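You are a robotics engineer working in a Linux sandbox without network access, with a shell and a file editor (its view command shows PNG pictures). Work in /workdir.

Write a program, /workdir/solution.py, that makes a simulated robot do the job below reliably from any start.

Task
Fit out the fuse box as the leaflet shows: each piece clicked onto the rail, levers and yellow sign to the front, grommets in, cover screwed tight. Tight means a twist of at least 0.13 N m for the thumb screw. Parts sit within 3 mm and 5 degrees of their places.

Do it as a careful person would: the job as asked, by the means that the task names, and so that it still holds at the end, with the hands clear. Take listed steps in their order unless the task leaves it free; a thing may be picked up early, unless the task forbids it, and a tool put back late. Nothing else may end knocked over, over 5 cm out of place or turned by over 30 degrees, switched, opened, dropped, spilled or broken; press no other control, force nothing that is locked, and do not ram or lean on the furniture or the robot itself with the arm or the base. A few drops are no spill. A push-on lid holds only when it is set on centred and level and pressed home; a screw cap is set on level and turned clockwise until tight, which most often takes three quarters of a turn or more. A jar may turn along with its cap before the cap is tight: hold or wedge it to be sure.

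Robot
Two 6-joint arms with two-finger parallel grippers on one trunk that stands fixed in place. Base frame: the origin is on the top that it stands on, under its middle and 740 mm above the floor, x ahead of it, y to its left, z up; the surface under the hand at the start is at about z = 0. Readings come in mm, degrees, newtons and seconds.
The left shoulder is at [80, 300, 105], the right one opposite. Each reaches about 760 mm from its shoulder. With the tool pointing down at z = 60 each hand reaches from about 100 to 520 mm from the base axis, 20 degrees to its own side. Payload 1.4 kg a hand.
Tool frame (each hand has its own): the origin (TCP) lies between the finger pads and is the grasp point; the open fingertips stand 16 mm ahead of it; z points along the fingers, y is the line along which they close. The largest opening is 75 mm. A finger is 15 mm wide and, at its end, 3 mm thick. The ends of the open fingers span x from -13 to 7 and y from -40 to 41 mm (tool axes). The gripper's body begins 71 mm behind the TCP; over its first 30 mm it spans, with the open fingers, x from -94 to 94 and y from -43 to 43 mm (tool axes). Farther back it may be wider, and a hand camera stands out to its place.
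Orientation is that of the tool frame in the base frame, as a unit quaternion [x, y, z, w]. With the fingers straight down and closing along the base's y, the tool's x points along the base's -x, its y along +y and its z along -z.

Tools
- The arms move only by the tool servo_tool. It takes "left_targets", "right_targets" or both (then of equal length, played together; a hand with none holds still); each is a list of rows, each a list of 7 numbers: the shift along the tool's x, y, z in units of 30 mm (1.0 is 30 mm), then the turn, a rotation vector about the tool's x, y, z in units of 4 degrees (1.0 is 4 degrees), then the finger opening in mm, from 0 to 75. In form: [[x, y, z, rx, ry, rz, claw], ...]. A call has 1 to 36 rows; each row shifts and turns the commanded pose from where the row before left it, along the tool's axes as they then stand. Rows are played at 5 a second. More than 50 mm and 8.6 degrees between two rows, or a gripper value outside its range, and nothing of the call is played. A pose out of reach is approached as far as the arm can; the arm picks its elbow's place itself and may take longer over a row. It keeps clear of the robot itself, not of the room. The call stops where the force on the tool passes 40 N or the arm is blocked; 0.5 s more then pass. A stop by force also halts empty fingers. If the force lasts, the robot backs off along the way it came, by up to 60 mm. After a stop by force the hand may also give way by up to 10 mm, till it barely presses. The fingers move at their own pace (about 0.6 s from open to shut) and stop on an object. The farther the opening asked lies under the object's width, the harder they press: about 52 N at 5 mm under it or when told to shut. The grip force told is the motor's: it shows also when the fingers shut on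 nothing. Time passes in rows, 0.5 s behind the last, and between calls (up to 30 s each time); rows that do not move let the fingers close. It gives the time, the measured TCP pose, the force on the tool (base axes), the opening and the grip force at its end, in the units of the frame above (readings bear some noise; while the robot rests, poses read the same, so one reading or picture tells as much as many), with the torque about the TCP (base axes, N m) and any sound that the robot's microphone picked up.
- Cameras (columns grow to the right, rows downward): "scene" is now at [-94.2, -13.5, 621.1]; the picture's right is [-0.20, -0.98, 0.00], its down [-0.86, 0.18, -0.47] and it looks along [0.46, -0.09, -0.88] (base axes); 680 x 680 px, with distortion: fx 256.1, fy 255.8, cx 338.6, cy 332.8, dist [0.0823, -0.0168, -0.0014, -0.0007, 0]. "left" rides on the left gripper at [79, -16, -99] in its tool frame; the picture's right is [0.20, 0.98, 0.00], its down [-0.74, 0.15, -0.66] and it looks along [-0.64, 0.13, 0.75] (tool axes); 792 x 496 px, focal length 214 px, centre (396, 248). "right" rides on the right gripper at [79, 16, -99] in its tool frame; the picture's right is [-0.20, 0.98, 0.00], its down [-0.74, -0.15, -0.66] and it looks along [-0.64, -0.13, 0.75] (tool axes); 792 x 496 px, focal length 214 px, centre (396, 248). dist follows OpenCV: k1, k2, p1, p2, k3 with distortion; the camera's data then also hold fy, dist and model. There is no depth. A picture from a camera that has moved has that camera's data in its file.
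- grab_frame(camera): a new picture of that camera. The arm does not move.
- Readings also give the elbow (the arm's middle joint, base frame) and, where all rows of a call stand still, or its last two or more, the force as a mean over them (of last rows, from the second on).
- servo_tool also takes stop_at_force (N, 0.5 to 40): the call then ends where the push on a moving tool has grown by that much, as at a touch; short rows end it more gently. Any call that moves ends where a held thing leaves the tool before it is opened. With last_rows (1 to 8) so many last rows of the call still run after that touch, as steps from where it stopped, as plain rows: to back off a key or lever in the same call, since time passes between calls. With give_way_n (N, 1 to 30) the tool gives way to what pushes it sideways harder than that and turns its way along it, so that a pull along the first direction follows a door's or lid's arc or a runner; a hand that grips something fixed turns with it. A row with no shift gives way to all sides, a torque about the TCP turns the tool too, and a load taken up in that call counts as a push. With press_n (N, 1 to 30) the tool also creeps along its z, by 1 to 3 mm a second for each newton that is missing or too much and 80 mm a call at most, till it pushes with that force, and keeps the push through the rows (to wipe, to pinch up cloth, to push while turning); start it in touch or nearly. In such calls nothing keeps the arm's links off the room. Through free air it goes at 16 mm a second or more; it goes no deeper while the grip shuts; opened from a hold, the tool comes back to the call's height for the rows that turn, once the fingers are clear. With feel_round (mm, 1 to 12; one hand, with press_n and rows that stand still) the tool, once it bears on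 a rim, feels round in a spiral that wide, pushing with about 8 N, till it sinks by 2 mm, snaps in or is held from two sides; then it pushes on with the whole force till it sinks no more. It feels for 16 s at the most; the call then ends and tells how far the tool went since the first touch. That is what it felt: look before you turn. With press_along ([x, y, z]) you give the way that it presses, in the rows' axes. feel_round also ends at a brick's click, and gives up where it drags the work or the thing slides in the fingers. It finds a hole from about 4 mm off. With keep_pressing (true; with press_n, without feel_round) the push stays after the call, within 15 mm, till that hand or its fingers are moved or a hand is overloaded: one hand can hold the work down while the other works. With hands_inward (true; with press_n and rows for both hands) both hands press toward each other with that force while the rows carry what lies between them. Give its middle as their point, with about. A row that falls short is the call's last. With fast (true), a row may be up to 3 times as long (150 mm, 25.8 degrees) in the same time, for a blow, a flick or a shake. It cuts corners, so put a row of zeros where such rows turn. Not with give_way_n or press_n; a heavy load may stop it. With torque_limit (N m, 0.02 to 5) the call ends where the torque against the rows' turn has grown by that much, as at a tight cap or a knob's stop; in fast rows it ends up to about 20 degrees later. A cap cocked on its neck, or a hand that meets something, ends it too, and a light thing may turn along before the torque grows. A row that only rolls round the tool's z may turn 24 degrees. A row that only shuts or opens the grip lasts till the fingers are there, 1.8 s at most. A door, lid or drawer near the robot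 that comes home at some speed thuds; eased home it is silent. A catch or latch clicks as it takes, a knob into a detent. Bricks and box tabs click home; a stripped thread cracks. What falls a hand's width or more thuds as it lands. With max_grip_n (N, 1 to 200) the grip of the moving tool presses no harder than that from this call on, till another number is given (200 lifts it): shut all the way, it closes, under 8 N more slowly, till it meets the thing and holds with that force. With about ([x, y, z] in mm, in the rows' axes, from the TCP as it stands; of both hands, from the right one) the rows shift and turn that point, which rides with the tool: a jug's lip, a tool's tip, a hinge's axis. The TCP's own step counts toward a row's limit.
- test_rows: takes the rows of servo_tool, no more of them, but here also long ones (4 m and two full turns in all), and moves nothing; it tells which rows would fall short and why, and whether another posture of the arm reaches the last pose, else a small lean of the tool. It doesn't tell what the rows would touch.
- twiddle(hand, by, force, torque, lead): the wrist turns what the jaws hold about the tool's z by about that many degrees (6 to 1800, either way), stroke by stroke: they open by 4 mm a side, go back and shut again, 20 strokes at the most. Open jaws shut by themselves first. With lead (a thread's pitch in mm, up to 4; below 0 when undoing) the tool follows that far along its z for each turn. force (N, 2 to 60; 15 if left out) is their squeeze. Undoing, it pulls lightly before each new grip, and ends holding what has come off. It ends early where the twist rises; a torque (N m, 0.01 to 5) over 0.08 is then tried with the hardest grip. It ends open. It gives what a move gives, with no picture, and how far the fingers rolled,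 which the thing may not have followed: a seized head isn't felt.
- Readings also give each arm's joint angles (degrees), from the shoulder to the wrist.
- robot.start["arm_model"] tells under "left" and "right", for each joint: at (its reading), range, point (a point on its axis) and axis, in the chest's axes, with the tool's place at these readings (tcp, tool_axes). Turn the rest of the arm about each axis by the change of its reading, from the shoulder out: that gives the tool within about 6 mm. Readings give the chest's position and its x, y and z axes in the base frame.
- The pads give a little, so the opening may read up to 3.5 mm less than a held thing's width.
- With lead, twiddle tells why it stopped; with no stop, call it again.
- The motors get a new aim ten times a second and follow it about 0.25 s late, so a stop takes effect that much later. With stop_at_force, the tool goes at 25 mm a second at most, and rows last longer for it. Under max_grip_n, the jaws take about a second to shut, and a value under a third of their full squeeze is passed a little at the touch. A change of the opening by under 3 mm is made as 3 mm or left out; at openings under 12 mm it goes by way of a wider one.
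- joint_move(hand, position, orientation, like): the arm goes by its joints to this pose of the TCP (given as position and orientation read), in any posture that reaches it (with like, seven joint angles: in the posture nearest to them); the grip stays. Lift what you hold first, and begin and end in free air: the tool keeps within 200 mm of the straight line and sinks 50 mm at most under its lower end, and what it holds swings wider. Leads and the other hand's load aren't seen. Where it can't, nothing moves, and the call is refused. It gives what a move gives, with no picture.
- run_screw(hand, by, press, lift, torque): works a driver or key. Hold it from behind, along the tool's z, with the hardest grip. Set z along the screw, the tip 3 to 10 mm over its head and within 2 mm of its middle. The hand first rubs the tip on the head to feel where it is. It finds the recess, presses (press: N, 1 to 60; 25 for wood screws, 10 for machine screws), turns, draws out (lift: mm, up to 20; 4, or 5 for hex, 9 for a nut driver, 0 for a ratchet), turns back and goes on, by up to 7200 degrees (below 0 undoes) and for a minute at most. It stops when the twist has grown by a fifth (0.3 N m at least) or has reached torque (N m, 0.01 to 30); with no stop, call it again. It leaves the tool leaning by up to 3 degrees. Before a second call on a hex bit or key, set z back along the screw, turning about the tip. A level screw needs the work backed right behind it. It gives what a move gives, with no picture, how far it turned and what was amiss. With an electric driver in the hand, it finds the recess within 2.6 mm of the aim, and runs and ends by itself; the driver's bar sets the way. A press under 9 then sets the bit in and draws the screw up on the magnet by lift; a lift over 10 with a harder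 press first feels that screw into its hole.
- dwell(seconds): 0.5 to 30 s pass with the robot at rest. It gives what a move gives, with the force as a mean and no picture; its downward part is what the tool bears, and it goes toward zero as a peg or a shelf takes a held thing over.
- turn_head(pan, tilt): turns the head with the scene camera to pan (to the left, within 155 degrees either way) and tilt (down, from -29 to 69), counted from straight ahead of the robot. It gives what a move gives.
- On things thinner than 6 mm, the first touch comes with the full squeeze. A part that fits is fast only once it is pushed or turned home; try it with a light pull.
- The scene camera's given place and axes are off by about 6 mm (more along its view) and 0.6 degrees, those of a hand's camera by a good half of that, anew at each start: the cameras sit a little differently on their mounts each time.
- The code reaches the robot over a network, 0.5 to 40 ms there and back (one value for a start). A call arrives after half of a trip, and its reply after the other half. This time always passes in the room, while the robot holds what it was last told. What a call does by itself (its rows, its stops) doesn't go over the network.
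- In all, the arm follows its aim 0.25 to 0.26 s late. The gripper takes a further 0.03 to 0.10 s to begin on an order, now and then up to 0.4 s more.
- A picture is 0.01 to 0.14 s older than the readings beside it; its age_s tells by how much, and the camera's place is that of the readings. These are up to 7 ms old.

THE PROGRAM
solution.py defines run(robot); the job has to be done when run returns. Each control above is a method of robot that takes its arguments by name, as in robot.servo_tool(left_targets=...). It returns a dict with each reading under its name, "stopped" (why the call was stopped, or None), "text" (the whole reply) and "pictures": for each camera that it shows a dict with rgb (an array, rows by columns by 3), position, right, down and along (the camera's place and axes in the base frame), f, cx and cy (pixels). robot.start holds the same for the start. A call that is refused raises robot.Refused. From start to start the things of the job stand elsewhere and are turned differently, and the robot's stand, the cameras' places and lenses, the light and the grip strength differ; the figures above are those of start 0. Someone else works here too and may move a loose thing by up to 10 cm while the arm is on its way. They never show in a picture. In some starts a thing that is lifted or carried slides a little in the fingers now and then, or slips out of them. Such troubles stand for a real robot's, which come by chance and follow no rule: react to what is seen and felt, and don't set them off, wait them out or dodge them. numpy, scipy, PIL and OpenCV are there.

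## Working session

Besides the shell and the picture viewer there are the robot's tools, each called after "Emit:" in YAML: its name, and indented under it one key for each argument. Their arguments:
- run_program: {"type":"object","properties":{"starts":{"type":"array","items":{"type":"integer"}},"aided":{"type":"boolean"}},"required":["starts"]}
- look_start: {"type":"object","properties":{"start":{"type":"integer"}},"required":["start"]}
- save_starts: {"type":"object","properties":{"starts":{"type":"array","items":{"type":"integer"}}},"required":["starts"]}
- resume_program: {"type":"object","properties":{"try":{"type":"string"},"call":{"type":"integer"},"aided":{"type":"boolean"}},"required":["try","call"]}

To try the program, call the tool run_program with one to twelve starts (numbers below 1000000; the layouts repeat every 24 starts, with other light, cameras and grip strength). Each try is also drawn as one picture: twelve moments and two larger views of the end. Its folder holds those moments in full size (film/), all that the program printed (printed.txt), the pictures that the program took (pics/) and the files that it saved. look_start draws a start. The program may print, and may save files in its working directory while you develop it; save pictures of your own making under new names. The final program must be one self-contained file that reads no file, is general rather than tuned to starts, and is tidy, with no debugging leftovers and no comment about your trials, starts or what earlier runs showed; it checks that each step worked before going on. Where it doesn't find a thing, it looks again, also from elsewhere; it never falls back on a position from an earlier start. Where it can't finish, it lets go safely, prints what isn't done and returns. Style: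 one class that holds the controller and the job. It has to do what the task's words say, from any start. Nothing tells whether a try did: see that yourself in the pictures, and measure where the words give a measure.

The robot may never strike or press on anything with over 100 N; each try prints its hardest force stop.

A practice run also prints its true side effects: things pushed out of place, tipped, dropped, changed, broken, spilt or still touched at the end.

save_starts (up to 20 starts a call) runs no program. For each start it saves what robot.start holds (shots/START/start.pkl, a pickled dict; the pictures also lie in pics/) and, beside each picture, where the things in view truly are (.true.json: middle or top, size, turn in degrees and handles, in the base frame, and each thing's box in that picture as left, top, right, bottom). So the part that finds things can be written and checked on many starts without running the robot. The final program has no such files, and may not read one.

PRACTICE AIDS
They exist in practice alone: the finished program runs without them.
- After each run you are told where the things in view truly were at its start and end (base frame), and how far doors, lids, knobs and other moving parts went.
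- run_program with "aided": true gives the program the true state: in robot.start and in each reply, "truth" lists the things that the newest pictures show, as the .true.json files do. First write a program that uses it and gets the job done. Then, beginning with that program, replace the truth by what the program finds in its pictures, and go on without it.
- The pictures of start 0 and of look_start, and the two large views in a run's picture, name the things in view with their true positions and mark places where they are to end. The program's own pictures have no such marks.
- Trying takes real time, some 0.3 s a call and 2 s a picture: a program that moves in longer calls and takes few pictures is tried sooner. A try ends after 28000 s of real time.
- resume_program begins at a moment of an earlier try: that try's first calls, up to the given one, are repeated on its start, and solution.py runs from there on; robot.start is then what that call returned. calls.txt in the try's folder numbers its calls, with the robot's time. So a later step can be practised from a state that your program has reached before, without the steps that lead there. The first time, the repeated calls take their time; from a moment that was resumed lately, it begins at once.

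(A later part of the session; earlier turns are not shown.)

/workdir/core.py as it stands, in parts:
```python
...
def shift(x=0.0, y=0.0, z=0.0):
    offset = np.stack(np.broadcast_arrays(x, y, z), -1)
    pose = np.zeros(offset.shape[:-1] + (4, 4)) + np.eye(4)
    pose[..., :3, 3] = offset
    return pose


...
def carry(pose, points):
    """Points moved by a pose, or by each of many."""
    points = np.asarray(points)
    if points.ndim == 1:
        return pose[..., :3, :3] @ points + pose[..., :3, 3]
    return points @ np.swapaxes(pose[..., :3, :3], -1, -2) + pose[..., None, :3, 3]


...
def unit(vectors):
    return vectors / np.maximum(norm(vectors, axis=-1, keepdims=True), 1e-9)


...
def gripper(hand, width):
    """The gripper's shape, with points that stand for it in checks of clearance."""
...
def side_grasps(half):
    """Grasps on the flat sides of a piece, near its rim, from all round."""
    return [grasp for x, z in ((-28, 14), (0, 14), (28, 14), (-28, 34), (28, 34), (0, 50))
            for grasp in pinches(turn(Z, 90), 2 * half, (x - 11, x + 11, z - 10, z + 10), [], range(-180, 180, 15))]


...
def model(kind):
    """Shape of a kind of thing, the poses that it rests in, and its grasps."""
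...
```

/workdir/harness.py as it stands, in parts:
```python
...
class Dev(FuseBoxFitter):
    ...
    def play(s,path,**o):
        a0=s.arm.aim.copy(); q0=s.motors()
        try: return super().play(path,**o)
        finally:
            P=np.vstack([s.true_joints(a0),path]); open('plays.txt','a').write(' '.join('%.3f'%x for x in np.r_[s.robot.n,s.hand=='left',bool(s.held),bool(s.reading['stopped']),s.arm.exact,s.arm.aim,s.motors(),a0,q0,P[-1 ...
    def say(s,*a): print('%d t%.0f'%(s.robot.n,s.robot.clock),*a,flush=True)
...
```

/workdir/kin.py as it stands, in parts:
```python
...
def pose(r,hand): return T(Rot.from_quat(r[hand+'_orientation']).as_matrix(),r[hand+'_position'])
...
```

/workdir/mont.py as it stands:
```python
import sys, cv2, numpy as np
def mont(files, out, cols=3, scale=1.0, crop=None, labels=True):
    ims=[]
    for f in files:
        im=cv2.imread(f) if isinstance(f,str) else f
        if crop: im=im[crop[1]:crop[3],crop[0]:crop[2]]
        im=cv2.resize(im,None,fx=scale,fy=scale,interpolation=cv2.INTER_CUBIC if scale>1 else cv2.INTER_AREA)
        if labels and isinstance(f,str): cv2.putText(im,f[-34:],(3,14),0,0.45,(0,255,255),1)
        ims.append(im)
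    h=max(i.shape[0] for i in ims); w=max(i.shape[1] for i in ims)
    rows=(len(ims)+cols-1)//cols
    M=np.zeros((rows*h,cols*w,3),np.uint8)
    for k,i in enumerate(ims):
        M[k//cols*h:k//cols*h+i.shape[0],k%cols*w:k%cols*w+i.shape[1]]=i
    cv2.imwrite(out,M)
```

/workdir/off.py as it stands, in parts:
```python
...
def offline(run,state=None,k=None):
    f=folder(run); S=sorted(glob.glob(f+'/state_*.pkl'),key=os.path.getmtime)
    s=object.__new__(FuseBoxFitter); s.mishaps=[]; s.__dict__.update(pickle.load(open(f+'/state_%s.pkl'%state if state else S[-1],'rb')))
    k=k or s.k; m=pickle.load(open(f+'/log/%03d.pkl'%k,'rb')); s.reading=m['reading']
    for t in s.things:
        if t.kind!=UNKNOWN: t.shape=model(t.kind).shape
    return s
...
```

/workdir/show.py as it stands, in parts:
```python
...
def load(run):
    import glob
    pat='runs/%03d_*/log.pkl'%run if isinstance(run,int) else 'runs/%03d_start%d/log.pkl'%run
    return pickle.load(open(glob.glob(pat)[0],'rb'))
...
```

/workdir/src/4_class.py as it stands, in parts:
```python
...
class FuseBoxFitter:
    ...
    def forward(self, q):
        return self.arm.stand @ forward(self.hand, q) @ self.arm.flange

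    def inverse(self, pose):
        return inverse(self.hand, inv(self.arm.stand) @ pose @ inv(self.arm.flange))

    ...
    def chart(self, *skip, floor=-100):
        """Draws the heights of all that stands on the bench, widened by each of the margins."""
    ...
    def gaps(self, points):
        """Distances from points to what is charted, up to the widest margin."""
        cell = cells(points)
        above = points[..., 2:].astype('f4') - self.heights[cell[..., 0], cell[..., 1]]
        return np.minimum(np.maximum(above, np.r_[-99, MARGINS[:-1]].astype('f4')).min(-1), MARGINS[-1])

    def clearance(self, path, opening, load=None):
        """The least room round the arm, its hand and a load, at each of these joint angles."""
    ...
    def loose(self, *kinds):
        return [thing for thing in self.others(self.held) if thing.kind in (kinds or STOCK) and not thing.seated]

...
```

View /workdir/v/a.png

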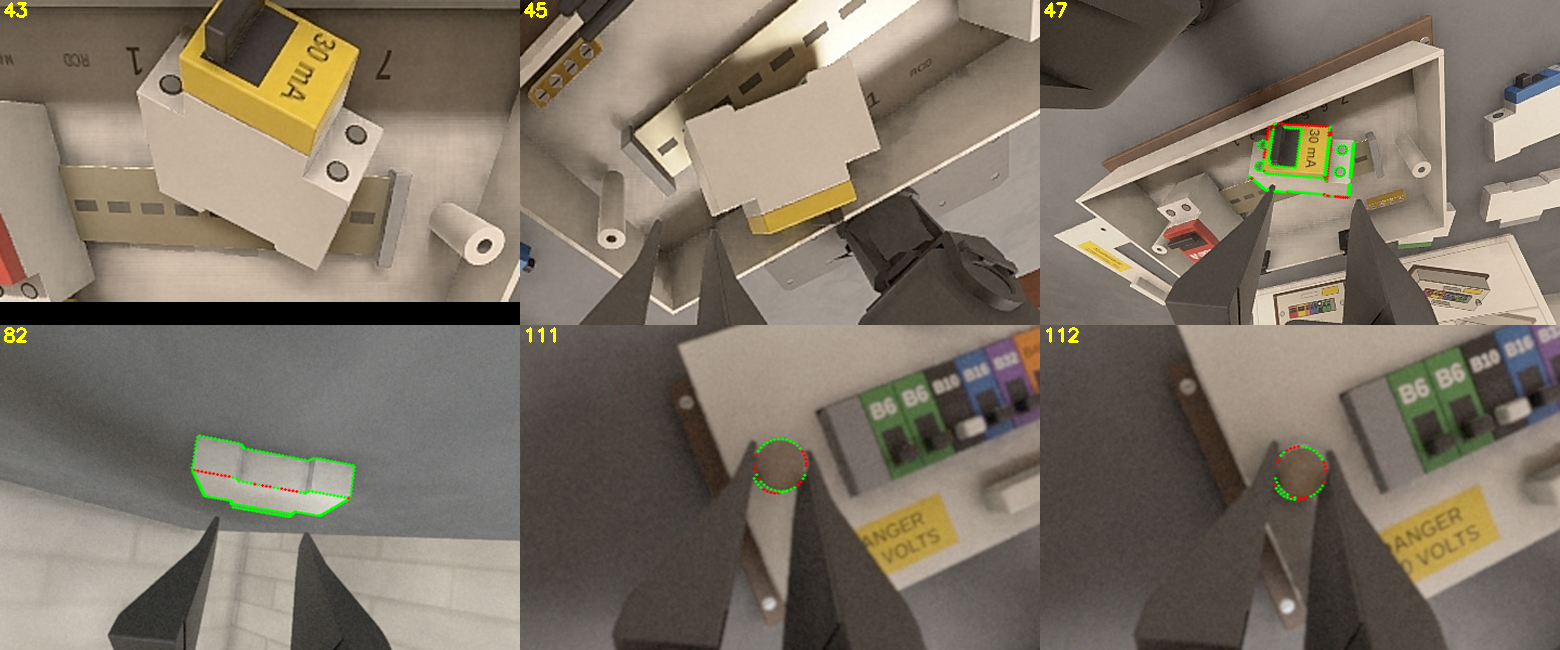

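```bash
cd /workdir && cat > a_drag.py <<'E'
from off import *
for f in sorted(glob.glob('runs/0[3-6]*_start*/log.txt')):
    L=open(f).read().split('\n')
    if not os.path.exists(f.replace('log.txt','plays.txt')): continue
    P={int(float(l.split()[0])):np.array(l.split(),float) for l in open(f.replace('log.txt','plays.txt'))}; n=0
    for i,l in enumerate(L):
        if ' DRAG ' in l:
            top=next((x for x in L[i:i+6] if 'on top' in x),None); end=next((x for x in L[i:i+7] if 'dragged' in x),None)
            if not top or not end or int(top.split()[0]) not in P: continue
            n+=1
            if n>2: continue
            r=P[int(top.split()[0])]; T=forward('left' if r[1] else 'right',r[11:17]); lag=lambda x:float(x.split('lag [')[1].split(']')[0].split()[2])
            way=np.array(l.split('[')[2].split(']')[0].split(),float); u=np.r_[unit(way),0]
            print(f[5:16],l.split('DRAG ')[1][:6],'up in tool',T[2,:3].round(2).tolist(),'way in tool',(u@T[:3,:3]).round(1).tolist(),'%.0f'%norm(way),'lag',lag(top),lag(end))
E
python a_drag.py; python - <<'E'
from off import *
s=offline('60:84','s2'); s.fitter=s.hand; s.lost=None; m=pickle.load(open('runs/060_start84/log/047.pkl','rb'))
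t=s.loose(ORDER[1])[0]; t.pose=[f[1] for f in m['fits']][0]; t.askew=True; print(t.pose.round(2)); s.chart(t)
G=model(t.kind).grasps+side_grasps(17.7); R=[]
for g in G:
    T=t.pose@g.pose; q,sl=s.inverse(T); sb=s.inverse(T@shift(z=-24))[1]
    if T[2,2]>-.3: continue
    skin=gripper(s.hand,round(g.width)+9).skin; P=carry(T,skin); give=np.where(skin[:,2]>-14,2.5,0); a=np.minimum(s.gaps(P)+give,P[:,2]+2*give); k=a.argmin()
    room=s.clearance(q[None],round(g.width)+9)[0] if sl>0 else a[k]
    R.append((min(room-4.5,min(sl,sb+1)-3.5),'w%d lean %4d slack %.1f %.1f room %.1f hand %.1f at %s'%(g.width,g.lean,sl,sb,room,a[k],skin[k].round()),q.round()))
for _,l,q in sorted(R,key=lambda r:-r[0])[:10]: print(l,q)
print(LOWEST,HIGHEST)
E
sed -n '/CHECKPOINT s14/,/CHECKPOINT s15/p' runs/060_start95/log.txt | grep -v "twists \[0, 0" | cut -c1-200 | head -20
```

```text
041_start13 thumb  up in tool [-0.03, 0.04, -1.0] way in tool [0.4, -0.9, -0.0] 35 lag -8.8 2.1
041_start18 red is up in tool [-0.53, 0.01, -0.84] way in tool [0.8, -0.2, -0.5] 90 lag -22.3 -22.3
041_start22 cable  up in tool [0.02, 0.0, -1.0] way in tool [0.5, 0.9, 0.0] 35 lag -6.3 -2.4
041_start22 blanki up in tool [-0.68, 0.09, -0.73] way in tool [0.7, 0.0, -0.7] 130 lag -29.4 -28.8
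053_start0/ cable  up in tool [-0.57, 0.51, -0.64] way in tool [0.5, -0.4, -0.8] 60 lag -38.0 -15.0
053_start0/ cable  up in tool [-0.64, 0.6, -0.48] way in tool [-0.0, -0.6, -0.8] 35 lag -45.1 -23.2
055_start72 red is up in tool [-0.04, -0.0, -1.0] way in tool [-1.0, 0.2, 0.0] 60 lag -10.7 -11.3
055_start76 red is up in tool [-0.63, 0.01, -0.78] way in tool [0.8, -0.2, -0.6] 90 lag -25.5 -26.5
055_start77 thumb  up in tool [-0.01, 0.04, -1.0] way in tool [0.3, 1.0, 0.0] 35 lag -4.1 1.7
055_start78 thumb  up in tool [-0.13, -0.01, -0.99] way in tool [0.4, -0.9, -0.0] 60 lag -1.8 -3.1
055_start82 green  up in tool [0.01, -0.08, -1.0] way in tool [1.0, 0.2, -0.0] 130 lag -7.2 -7.5
060_start84 yellow up in tool [-0.02, 0.0, -1.0] way in tool [-0.5, -0.8, 0.0] 35 lag -3.7 -0.3
060_start84 yellow up in tool [-0.02, 0.0, -1.0] way in tool [-0.5, -0.8, 0.0] 35 lag -4.4 -0.8
060_start85 thumb  up in tool [-0.02, 0.03, -1.0] way in tool [0.4, -0.9, -0.0] 35 lag -8.9 2.5
060_start88 blue h up in tool [-0.59, 0.04, -0.81] way in tool [0.8, 0.4, -0.5] 35 lag -24.1 -26.1
060_start91 yellow up in tool [-0.69, 0.03, -0.72] way in tool [0.6, -0.6, -0.6] 130 lag -27.9 -27.1
060_start91 orange up in tool [-0.62, -0.32, -0.72] way in tool [0.3, 0.7, -0.6] 35 lag -31.2 -33.8
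060_start92 green  up in tool [-0.66, -0.02, -0.75] way in tool [0.7, -0.4, -0.6] 130 lag -28.9 -28.5
060_start94 blanki up in tool [-0.72, 0.08, -0.69] way in tool [0.6, -0.3, -0.7] 130 lag -31.4 -13.6
060_start94 blanki up in tool [-0.72, 0.08, -0.69] way in tool [0.6, -0.3, -0.7] 130 lag -30.9 -13.3
[[  0.6   0.3  -0.8 225.5]
 [ -0.3   0.9   0.2 335.9]
 [  0.8   0.1   0.6  33.3]
 [  0.    0.    0.    1. ]]
w45 lean  -78 slack 9.1 3.7 room 1.1 hand 1.1 at [  7. -29.  15.] [ -3.   0. 126.  79.  15. -12.]
w44 lean  -90 slack 3.4 -1.8 room 0.0 hand 0.0 at [  7.  47. -45.] [ -3.  13. 120.  85.  18. -98.]
w45 lean  -90 slack 2.7 -2.5 room 5.3 hand 5.3 at [  1. -29.  15.] [ -4.  12. 121.  85.  17.  -7.]
w44 lean  -90 slack 3.6 -1.6 room -1.5 hand -1.5 at [ -6. -28.  15.] [ -6.  12. 122.  84.  16.  84.]
w44 lean  -90 slack 5.1 -0.4 room -2.0 hand -2.0 at [-21. -51. -54.] [ 11.  15. 115.  83.  26.  69.]
w44 lean  -70 slack 3.1 -2.2 room -2.4 hand -2.4 at [ -6. -28.  15.] [-19.  13. 125.  85.  28.  94.]
w45 lean  -44 slack 23.3 17.4 room -2.8 hand 2.5 at [  7. -31.   1.] [  7. -34. 140.  65.   5. -28.]
w45 lean  -56 slack 19.5 13.7 room -3.4 hand 2.5 at [  7. -31.   1.] [  1. -21. 136.  68.  10. -21.]
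w45 lean  -50 slack 21.7 15.8 room -3.7 hand 2.5 at [  7. -31.   1.] [  4. -27. 138.  66.   8. -25.]
w44 lean -110 slack 2.5 -2.6 room -4.5 hand -4.5 at [ 7. 28. 15.] [ -9.  13. 122.  86.  -6. -93.]
[-140  -75   24  -88  -88 -118] [140 115 172  88  88 118]
716 t1226 CHECKPOINT s14 call 716
   [773] STOP stopped in row 4 (left hand): the torque grew by the amount asked; the commanded pose is now the measured one
781 t1403 twists [0.03, 0.1, 0.04, 0.09, 0.02]
Trying again: the screw does not get tight.
898 t1783 RECOVER None held False w 36.5 tool [288.9 485.2  95.9]
   [906] STOP stopped in row 4 (left hand): the torque grew by the amount asked; the commanded pose is now the measured one
916 t1803 twists [0.3, 0.27, 0.36, 0.33, 0.33]
918 t1806 CHECKPOINT s15 call 918
```

```bash
cd /workdir && cat runs/0[4-6]*_start*/log.txt 2>/dev/null | grep "^Trying again" | sed 's/red isolator\|yellow trip switch/WIDE/; s/orange cooker trip\|purple ring trip\|blue heater trip\|black shed trip\|green lighting trip\|blanking piece/NARROW/' | sort | uniq -c | sort -rn | head -30; for s in 86 88 93; do echo "== $s"; grep -B7 -A1 "did not stay\|grasp of\|is not where" runs/060_start$s/log.txt | grep -v " id " | cut -c1-150 | tail -12; done
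```

```text
     68 Trying again: the NARROW is not where it was.
     21 Trying again: the NARROW slipped out.
     12 Trying again: the WIDE slipped out.
      8 Trying again: no more tries.
      8 Trying again: no grasp for the NARROW.
      7 Trying again: the thumb screw slipped out.
      7 Trying again: the WIDE is not where it was drawn to.
      7 Trying again: no thumb screw is to be seen.
      6 Trying again: the hand is held up.
      6 Trying again: the NARROW did not stay as it was set down.
      5 Trying again: no grasp for the cable grommet.
      5 Trying again: no WIDE is to be seen.
      4 Trying again: the thumb screw is not where it was.
      4 Trying again: the screw does not get tight.
      4 Trying again: the cable grommet is not where it was drawn to.
      4 Trying again: the WIDE was out of reach.
      4 Trying again: no free way for the arm.
      2 Trying again: the hand did not arrive.
      2 Trying again: the cover is not where it was.
      1 Trying again: the thumb screw is not where it was drawn to.
      1 Trying again: the thumb screw did not stay as it was set down.
      1 Trying again: the screw does not find its thread.
      1 Trying again: the grasp of the NARROW missed.
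      1 Trying again: the cable grommet is not where it was.
      1 Trying again: the WIDE is not where it was.
      1 Trying again: the NARROW was out of reach.
      1 Trying again: the NARROW does not click in.
== 86
265 t532 plan orange cooker trip left cost 30.2 lean -90 w 45 [299.2 588.2   8.7] ypr[160.4  90. ] 10.0s
268 t540 #44 see orange cooker trip False 0.05 moved [ 0.  0. -0.  0.  0.  0.] facing 2.7 
Trying again: the orange cooker trip is not where it was.
268 t540 RECOVER orange cooker trip held False w 64.5 tool [263.7 547.9  61.1]
--
449 t840   truth []
455 t850 plan black shed trip left cost 16.5 lean -56 w 45 [ 21.9 645.6   0. ] ypr[-49.4   0.    0. ] 2.7s
459 t870 #68 see black shed trip True 0.75 moved [ 0.2  1.4  0.7 -0.4 -0.1 -0.1] facing 14.0 
469 t886 #69 grip 0.31 n66 [0. 0. 0. 0. 0. 0.] w 44.0
477 t895 #70 see black shed trip False 0.47 moved [-0. -0. -0. -0.  0.  0.] facing 14.0 
Trying again: the black shed trip did not stay as it was set down.
477 t895 RECOVER black shed trip held False w 63.9 tool [ 51.5 613.2  80.1]
== 88
338 t860 #56 see purple ring trip True 0.97 moved [ 0.1  0.1 -0.6  0.   0.1 -0. ] facing 9.6 
348 t873 #57 grip 0.92 n214 [ 1.1  0.3 -0.3  0.1 -0.1 -0.3] w 44.3
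354 t881 #58 see purple ring trip True 0.97 moved [ 0.1  0.4  0.6 -0.  -0.3  0. ] facing 11.1 
354 t881 plan purple ring trip left cost 17.2 lean -56 w 45 [ 24.3 608.9   0. ] ypr[-41.3   0.    0. ] 2.9s
358 t888 #59 see purple ring trip True 0.81 moved [-0.1  0.4 -1.   0.   0.2  0. ] facing 9.8 
368 t905 #60 grip 0.35 n70 [-0. -0.  0.  0.  0.  0.] w 44.3
375 t914 #61 see purple ring trip False 0.42 moved [-0. -0.  0.  0. -0. -0.] facing 9.8 
Trying again: the purple ring trip did not stay as it was set down.
375 t914 RECOVER purple ring trip held False w 64.2 tool [ 56.4 582.8  81.7]
== 93
365 t799 #60 see blue heater trip True 0.84 moved [-0.5 -0.3 -0.4  0.2 -0.   0.1] facing 23.8 
365 t799 #60 see green lighting trip True 0.82 moved [-0.6  0.4 -0.1 -0.3  0.2  0.1] facing 30.9 
365 t799 #60 see green lighting trip True 0.94 moved [ 0.5  0.4  0.6 -0.1 -0.1 -0.1] facing 5.7 
365 t799 plan purple ring trip left cost 32.4 lean -90 w 44.0 [150.  630.4   8.7] ypr[-99.6 -90. ] 3.4s
369 t813 #61 see purple ring trip True 0.58 moved [ 0.7 -0.6  0.5  0.4 -0.1  0.1] facing 2.6 
369 t813 #61 see black shed trip True 0.92 moved [-1.2 -0.2  0.1  0.1  0.5 -0.2] facing 4.3 
Trying again: the grasp of the purple ring trip missed.
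374 t819 RECOVER purple ring trip held False w 46.2 tool [175.5 567.5  18.3]
```

```bash
cd /workdir && ls && wc -l src/* && cat ed.py && cat build.sh && cat mkfinal.py
```

```text
__pycache__
a.txt
a_bias.py
a_bias2.py
a_cal.py
a_cal2.py
a_drag.py
a_fr.py
a_id.py
a_kin.py
a_kin2.py
a_kin_t.py
a_kp.py
a_scr.py
a_slips.py
a_slips2.py
b.txt
ba0.py
boxfits.pkl
build.sh
c_small.py
cnt.txt
core.py
core0.py
dev.py
dev_solution.py
drops_s2_w.pkl
drops_s3_n.pkl
drops_stock_g.pkl
e1.py
e2.py
ed.py
exp_screw.py
final.py
harness.py
kin.py
lay.py
lying.pkl
lying2.pkl
lying3.pkl
m_box.py
m_cov.py
m_fing.py
m_piece.py
m_piece2.py
m_small.py
mkfinal.py
models.py
mont.py
off.py
ov.py
pics
route_case.pkl
runs
sg.pkl
shots
show.py
solution.py
src
src_bak1
src_bak2
src_bak3
src_bak4
src_bak5
start0
t1.py
t2.py
t_73.py
t_74.py
t_arm.py
t_ask.py
t_ask2.py
t_ask3.py
t_bench.py
t_bench2.py
t_box.py
t_cams.py
t_cap.py
t_cap2.py
t_cap3.py
t_dbg.py
t_drop.py
t_g.py
t_g2.py
t_g3.py
t_g4.py
t_g5.py
t_grip.py
t_held.py
t_hold.py
t_id.py
t_leaf.py
t_look.py
t_map.py
t_piv.py
t_plan.py
t_probe.py
t_probe2.py
t_probe3.py
t_probe4.py
t_rect.py
t_route.py
t_route2.py
t_s.py
t_s10.py
t_s11.py
t_s2.py
t_s3.py
t_s4.py
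t_s5.py
t_s6.py
t_s7.py
t_s8.py
t_s9.py
t_scene.py
t_scr.py
t_sg.py
t_sg2.py
t_sg3.py
t_str.py
t_str2.py
t_stray.py
t_top.py
t_vox.py
t_wall.py
v
vis.py
   173 src/1_geometry.py
   321 src/2_shapes.py
   348 src/3_vision.py
  1153 src/4_class.py
   311 src/5_job.py
  2306 total
import glob
def sub(old,new,count=1):
    hits=[f for f in sorted(glob.glob('/workdir/src/*.py')) if old in open(f).read()]
    assert len(hits)==1 and open(hits[0]).read().count(old)==count,(hits,old[:70])
    s=open(hits[0]).read(); open(hits[0],'w').write(s.replace(old,new))
def method(name,new):
    """replace a whole def (method or function) by new text"""
    import re
    for f in sorted(glob.glob('/workdir/src/*.py')):
        s=open(f).read(); m=re.search(r'^( *)def %s\(.*?\n(?:(?:\1 +.*)?\n)*'%name,s,re.M)
        if m:
            tail=len(m[0])-len(m[0].rstrip('\n'))
            open(f,'w').write(s[:m.start()]+(new.strip('\n')+'\n'*tail if new else '')+s[m.end():]); return
    raise KeyError(name)
#!/bin/bash
cd /workdir && cat src/1_*.py src/2_*.py src/3_*.py src/4_*.py src/5_*.py > core.py 2>/dev/null
"""core.py -> final.py without the debug hooks"""
import re
s=open('/workdir/core.py').read()
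s=re.sub(r"\n    def trace\(self.*","",s,flags=re.S)
s=re.sub(r"^ *self\.trials = .*\n","",s,flags=re.M)
s=re.sub(r"; self\.trace\(.*\)$","",s,flags=re.M)
s=re.sub(r"^ *self\.(trace|mark)\(.*\n","",s,flags=re.M)
s=s.rstrip('\n')+"\n\n\ndef run(robot):\n    FuseBoxFitter(robot).work()\n"
assert 'trace' not in s and 'self.mark' not in s and 'self.trials' not in s
open('/workdir/final.py','w').write(s); compile(s,'final','exec'); print(s.count('\n'),'lines; longest',max(map(len,s.split('\n'))))
```

```bash
cd /workdir && grep -n "    def " src/4_class.py src/5_job.py
```

```text
src/4_class.py:56:    def __init__(self, robot):
src/4_class.py:76:    def arm(self):
src/4_class.py:80:    def width(self):
src/4_class.py:83:    def read_pose(self, hand):
src/4_class.py:88:    def motors_at(self, read_pose):
src/4_class.py:91:    def motors(self):
src/4_class.py:94:    def links(self, q):
src/4_class.py:97:    def forward(self, q):
src/4_class.py:100:    def inverse(self, pose):
src/4_class.py:103:    def true_joints(self, motors):
src/4_class.py:106:    def motors_for(self, q):
src/4_class.py:109:    def joints(self):
src/4_class.py:112:    def tool(self):
src/4_class.py:115:    def aimed(self):
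src/4_class.py:119:    def take_aim(self):
src/4_class.py:128:    def play(self, path, **options):
src/4_class.py:148:    def glide(self, corners, pace=1.0):
src/4_class.py:152:    def follow(self, corners, pace=1.0, **options):
src/4_class.py:173:    def line(self, start, goal):
src/4_class.py:181:    def move(self, goal, pace=.4):
src/4_class.py:184:    def creep(self, goal):
src/4_class.py:193:    def settle(self, goal, tolerance=1.0, point=(0, 0, 0), tries=5):
src/4_class.py:204:    def pushing(self, tool, point, force):
src/4_class.py:209:    def set_fingers(self, opening, force=200):
src/4_class.py:213:    def relax(self):
src/4_class.py:219:    def add(self, kind, pose, shape=None):
src/4_class.py:229:    def others(self, *skip):
src/4_class.py:232:    def robot_parts(self):
src/4_class.py:243:    def chart(self, *skip, floor=-100):
src/4_class.py:258:    def gaps(self, points):
src/4_class.py:264:    def clearance(self, path, opening, load=None):
src/4_class.py:286:    def room(self, path):
src/4_class.py:291:    def column(self, pose, height):
src/4_class.py:303:    def route(self, start, goal):
src/4_class.py:335:    def way_up(self, pose, room=11):
src/4_class.py:341:    def travel(self, goal, pace=1.0):
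src/4_class.py:358:    def look(self):
src/4_class.py:371:    def robot_bodies(self, looking=None):
src/4_class.py:380:    def look_round(self, pans=(-55, 0, 55)):
src/4_class.py:392:    def level_colours(views):
src/4_class.py:403:    def find_bench(self, views):
src/4_class.py:410:    def find_walls(self, views):
src/4_class.py:426:    def step_across(views, points):
src/4_class.py:435:    def on_bench(self, points, inset=0.0):
src/4_class.py:439:    def bench_points(self, step, height=0.0):
src/4_class.py:443:    def find_large(self, views, kind, places, yaws):
src/4_class.py:461:    def find_box(self, views):
src/4_class.py:484:    def around(self, view, *skip):
src/4_class.py:487:    def find_fingers(self):
src/4_class.py:510:    def calibrate(self):
src/4_class.py:517:        def unpack(errors):
src/4_class.py:520:        def misses(step):
src/4_class.py:530:    def sight_box(self, view, spread=(1.5, 1.5, 1.5, .4, .4, .4)):
src/4_class.py:540:    def vantages(self, points, distance, count=6000):
src/4_class.py:558:    def prepare(self, hand):
src/4_class.py:581:    def refresh(self, view, thing):
src/4_class.py:599:    def sight_leaflet(self, view):
src/4_class.py:606:    def check_facing(self, view, thing):
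src/4_class.py:614:    def measure_grip(self, view):
src/4_class.py:616:        def merit(found):
src/4_class.py:633:    def loose(self, *kinds):
src/4_class.py:636:    def missing(self):
src/4_class.py:641:    def stray_points(self, view, margin):
src/4_class.py:646:    def surplus(self, thing):
src/4_class.py:649:    def identify(self, view, points):
src/4_class.py:678:    def well_seen(self, view, kind, pose, *skip):
src/4_class.py:683:    def find_standing_screws(self, view):
src/4_class.py:693:    def scan(self, view, place, radius, *skip):
src/4_class.py:698:        def near(points, more=0):
src/4_class.py:723:    def disturbed(self, view, place, thing):
src/4_class.py:731:    def survey(self, points, weights, wanted=STOCK, most=24):
src/4_class.py:763:    def best_vantage(self, points, weights, eyes):
src/4_class.py:784:    def hiding_places(self):
src/4_class.py:808:    def agreement(self, views, kind, pose):
src/4_class.py:821:    def views_of(self, place):
src/4_class.py:832:    def hunt(self, kind, most):
src/4_class.py:856:    def search_for(self, kind, places):
src/4_class.py:864:    def other_hand(self):
src/4_class.py:874:    def park(self):
src/4_class.py:880:    def take_stock(self):
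src/4_class.py:910:    def grasp_costs(self, poses, grasps, play=20):
src/4_class.py:927:    def free_places(self, thing, count, rests=None):
src/4_class.py:938:    def plan(self, thing, seat):
src/4_class.py:966:    def slanted_grasps(self, thing):
src/4_class.py:980:    def plan_snatch(self, thing):
src/4_class.py:995:    def leaning(self, point, heading, lean, roll):
src/4_class.py:1000:    def plan_drag(self, thing):
src/4_class.py:1025:    def pass_on(self, thing):
src/4_class.py:1027:        def shift_over(thing, places):
src/4_class.py:1035:    def drag(self, thing):
src/4_class.py:1066:    def lookout(self, thing, tool):
src/4_class.py:1073:    def pick(self, thing, seat):
src/4_class.py:1112:    def squared(grip, grasp):
src/4_class.py:1117:    def let_go(self, room=20):
src/4_class.py:1126:    def set_down(self, pose):
src/4_class.py:1143:    def fetch(self, thing, seat):
src/5_job.py:4:    def survey_seat(self):
src/5_job.py:11:    def hold_at(self, pose, tolerance):
src/5_job.py:16:    def reaches(self, pose):
src/5_job.py:19:    def offset(self, pose):
src/5_job.py:24:    def press(self, pose, force=(0, 0, 0), rows=4):
src/5_job.py:30:    def snap_in(self, home, count):
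src/5_job.py:40:    def on_rail(self):
src/5_job.py:43:    def leave(self, pose, room=12):
src/5_job.py:52:    def clip_on(self, thing, place):
src/5_job.py:72:    def secure(self, *_):
src/5_job.py:91:    def slot_in(self, thing, place):
src/5_job.py:115:    def put_on(self, thing, place):
src/5_job.py:133:    def stand_in(self, thing, place):
src/5_job.py:156:    def start_thread(self, home):
src/5_job.py:174:    def tighten(self, _, place):
src/5_job.py:176:        def standing():
src/5_job.py:215:    def choose(self, kind, place):
src/5_job.py:228:    def put_away(self):
src/5_job.py:243:    def recover(self, thing):
src/5_job.py:258:    def steps(self):
src/5_job.py:267:    def do_step(self, action, kind, place):
src/5_job.py:283:    def stand_clear(self):
src/5_job.py:292:    def work(self):
src/5_job.py:307:    def trace(self, tag, home):
src/5_job.py:310:    def mark(self, name):
```

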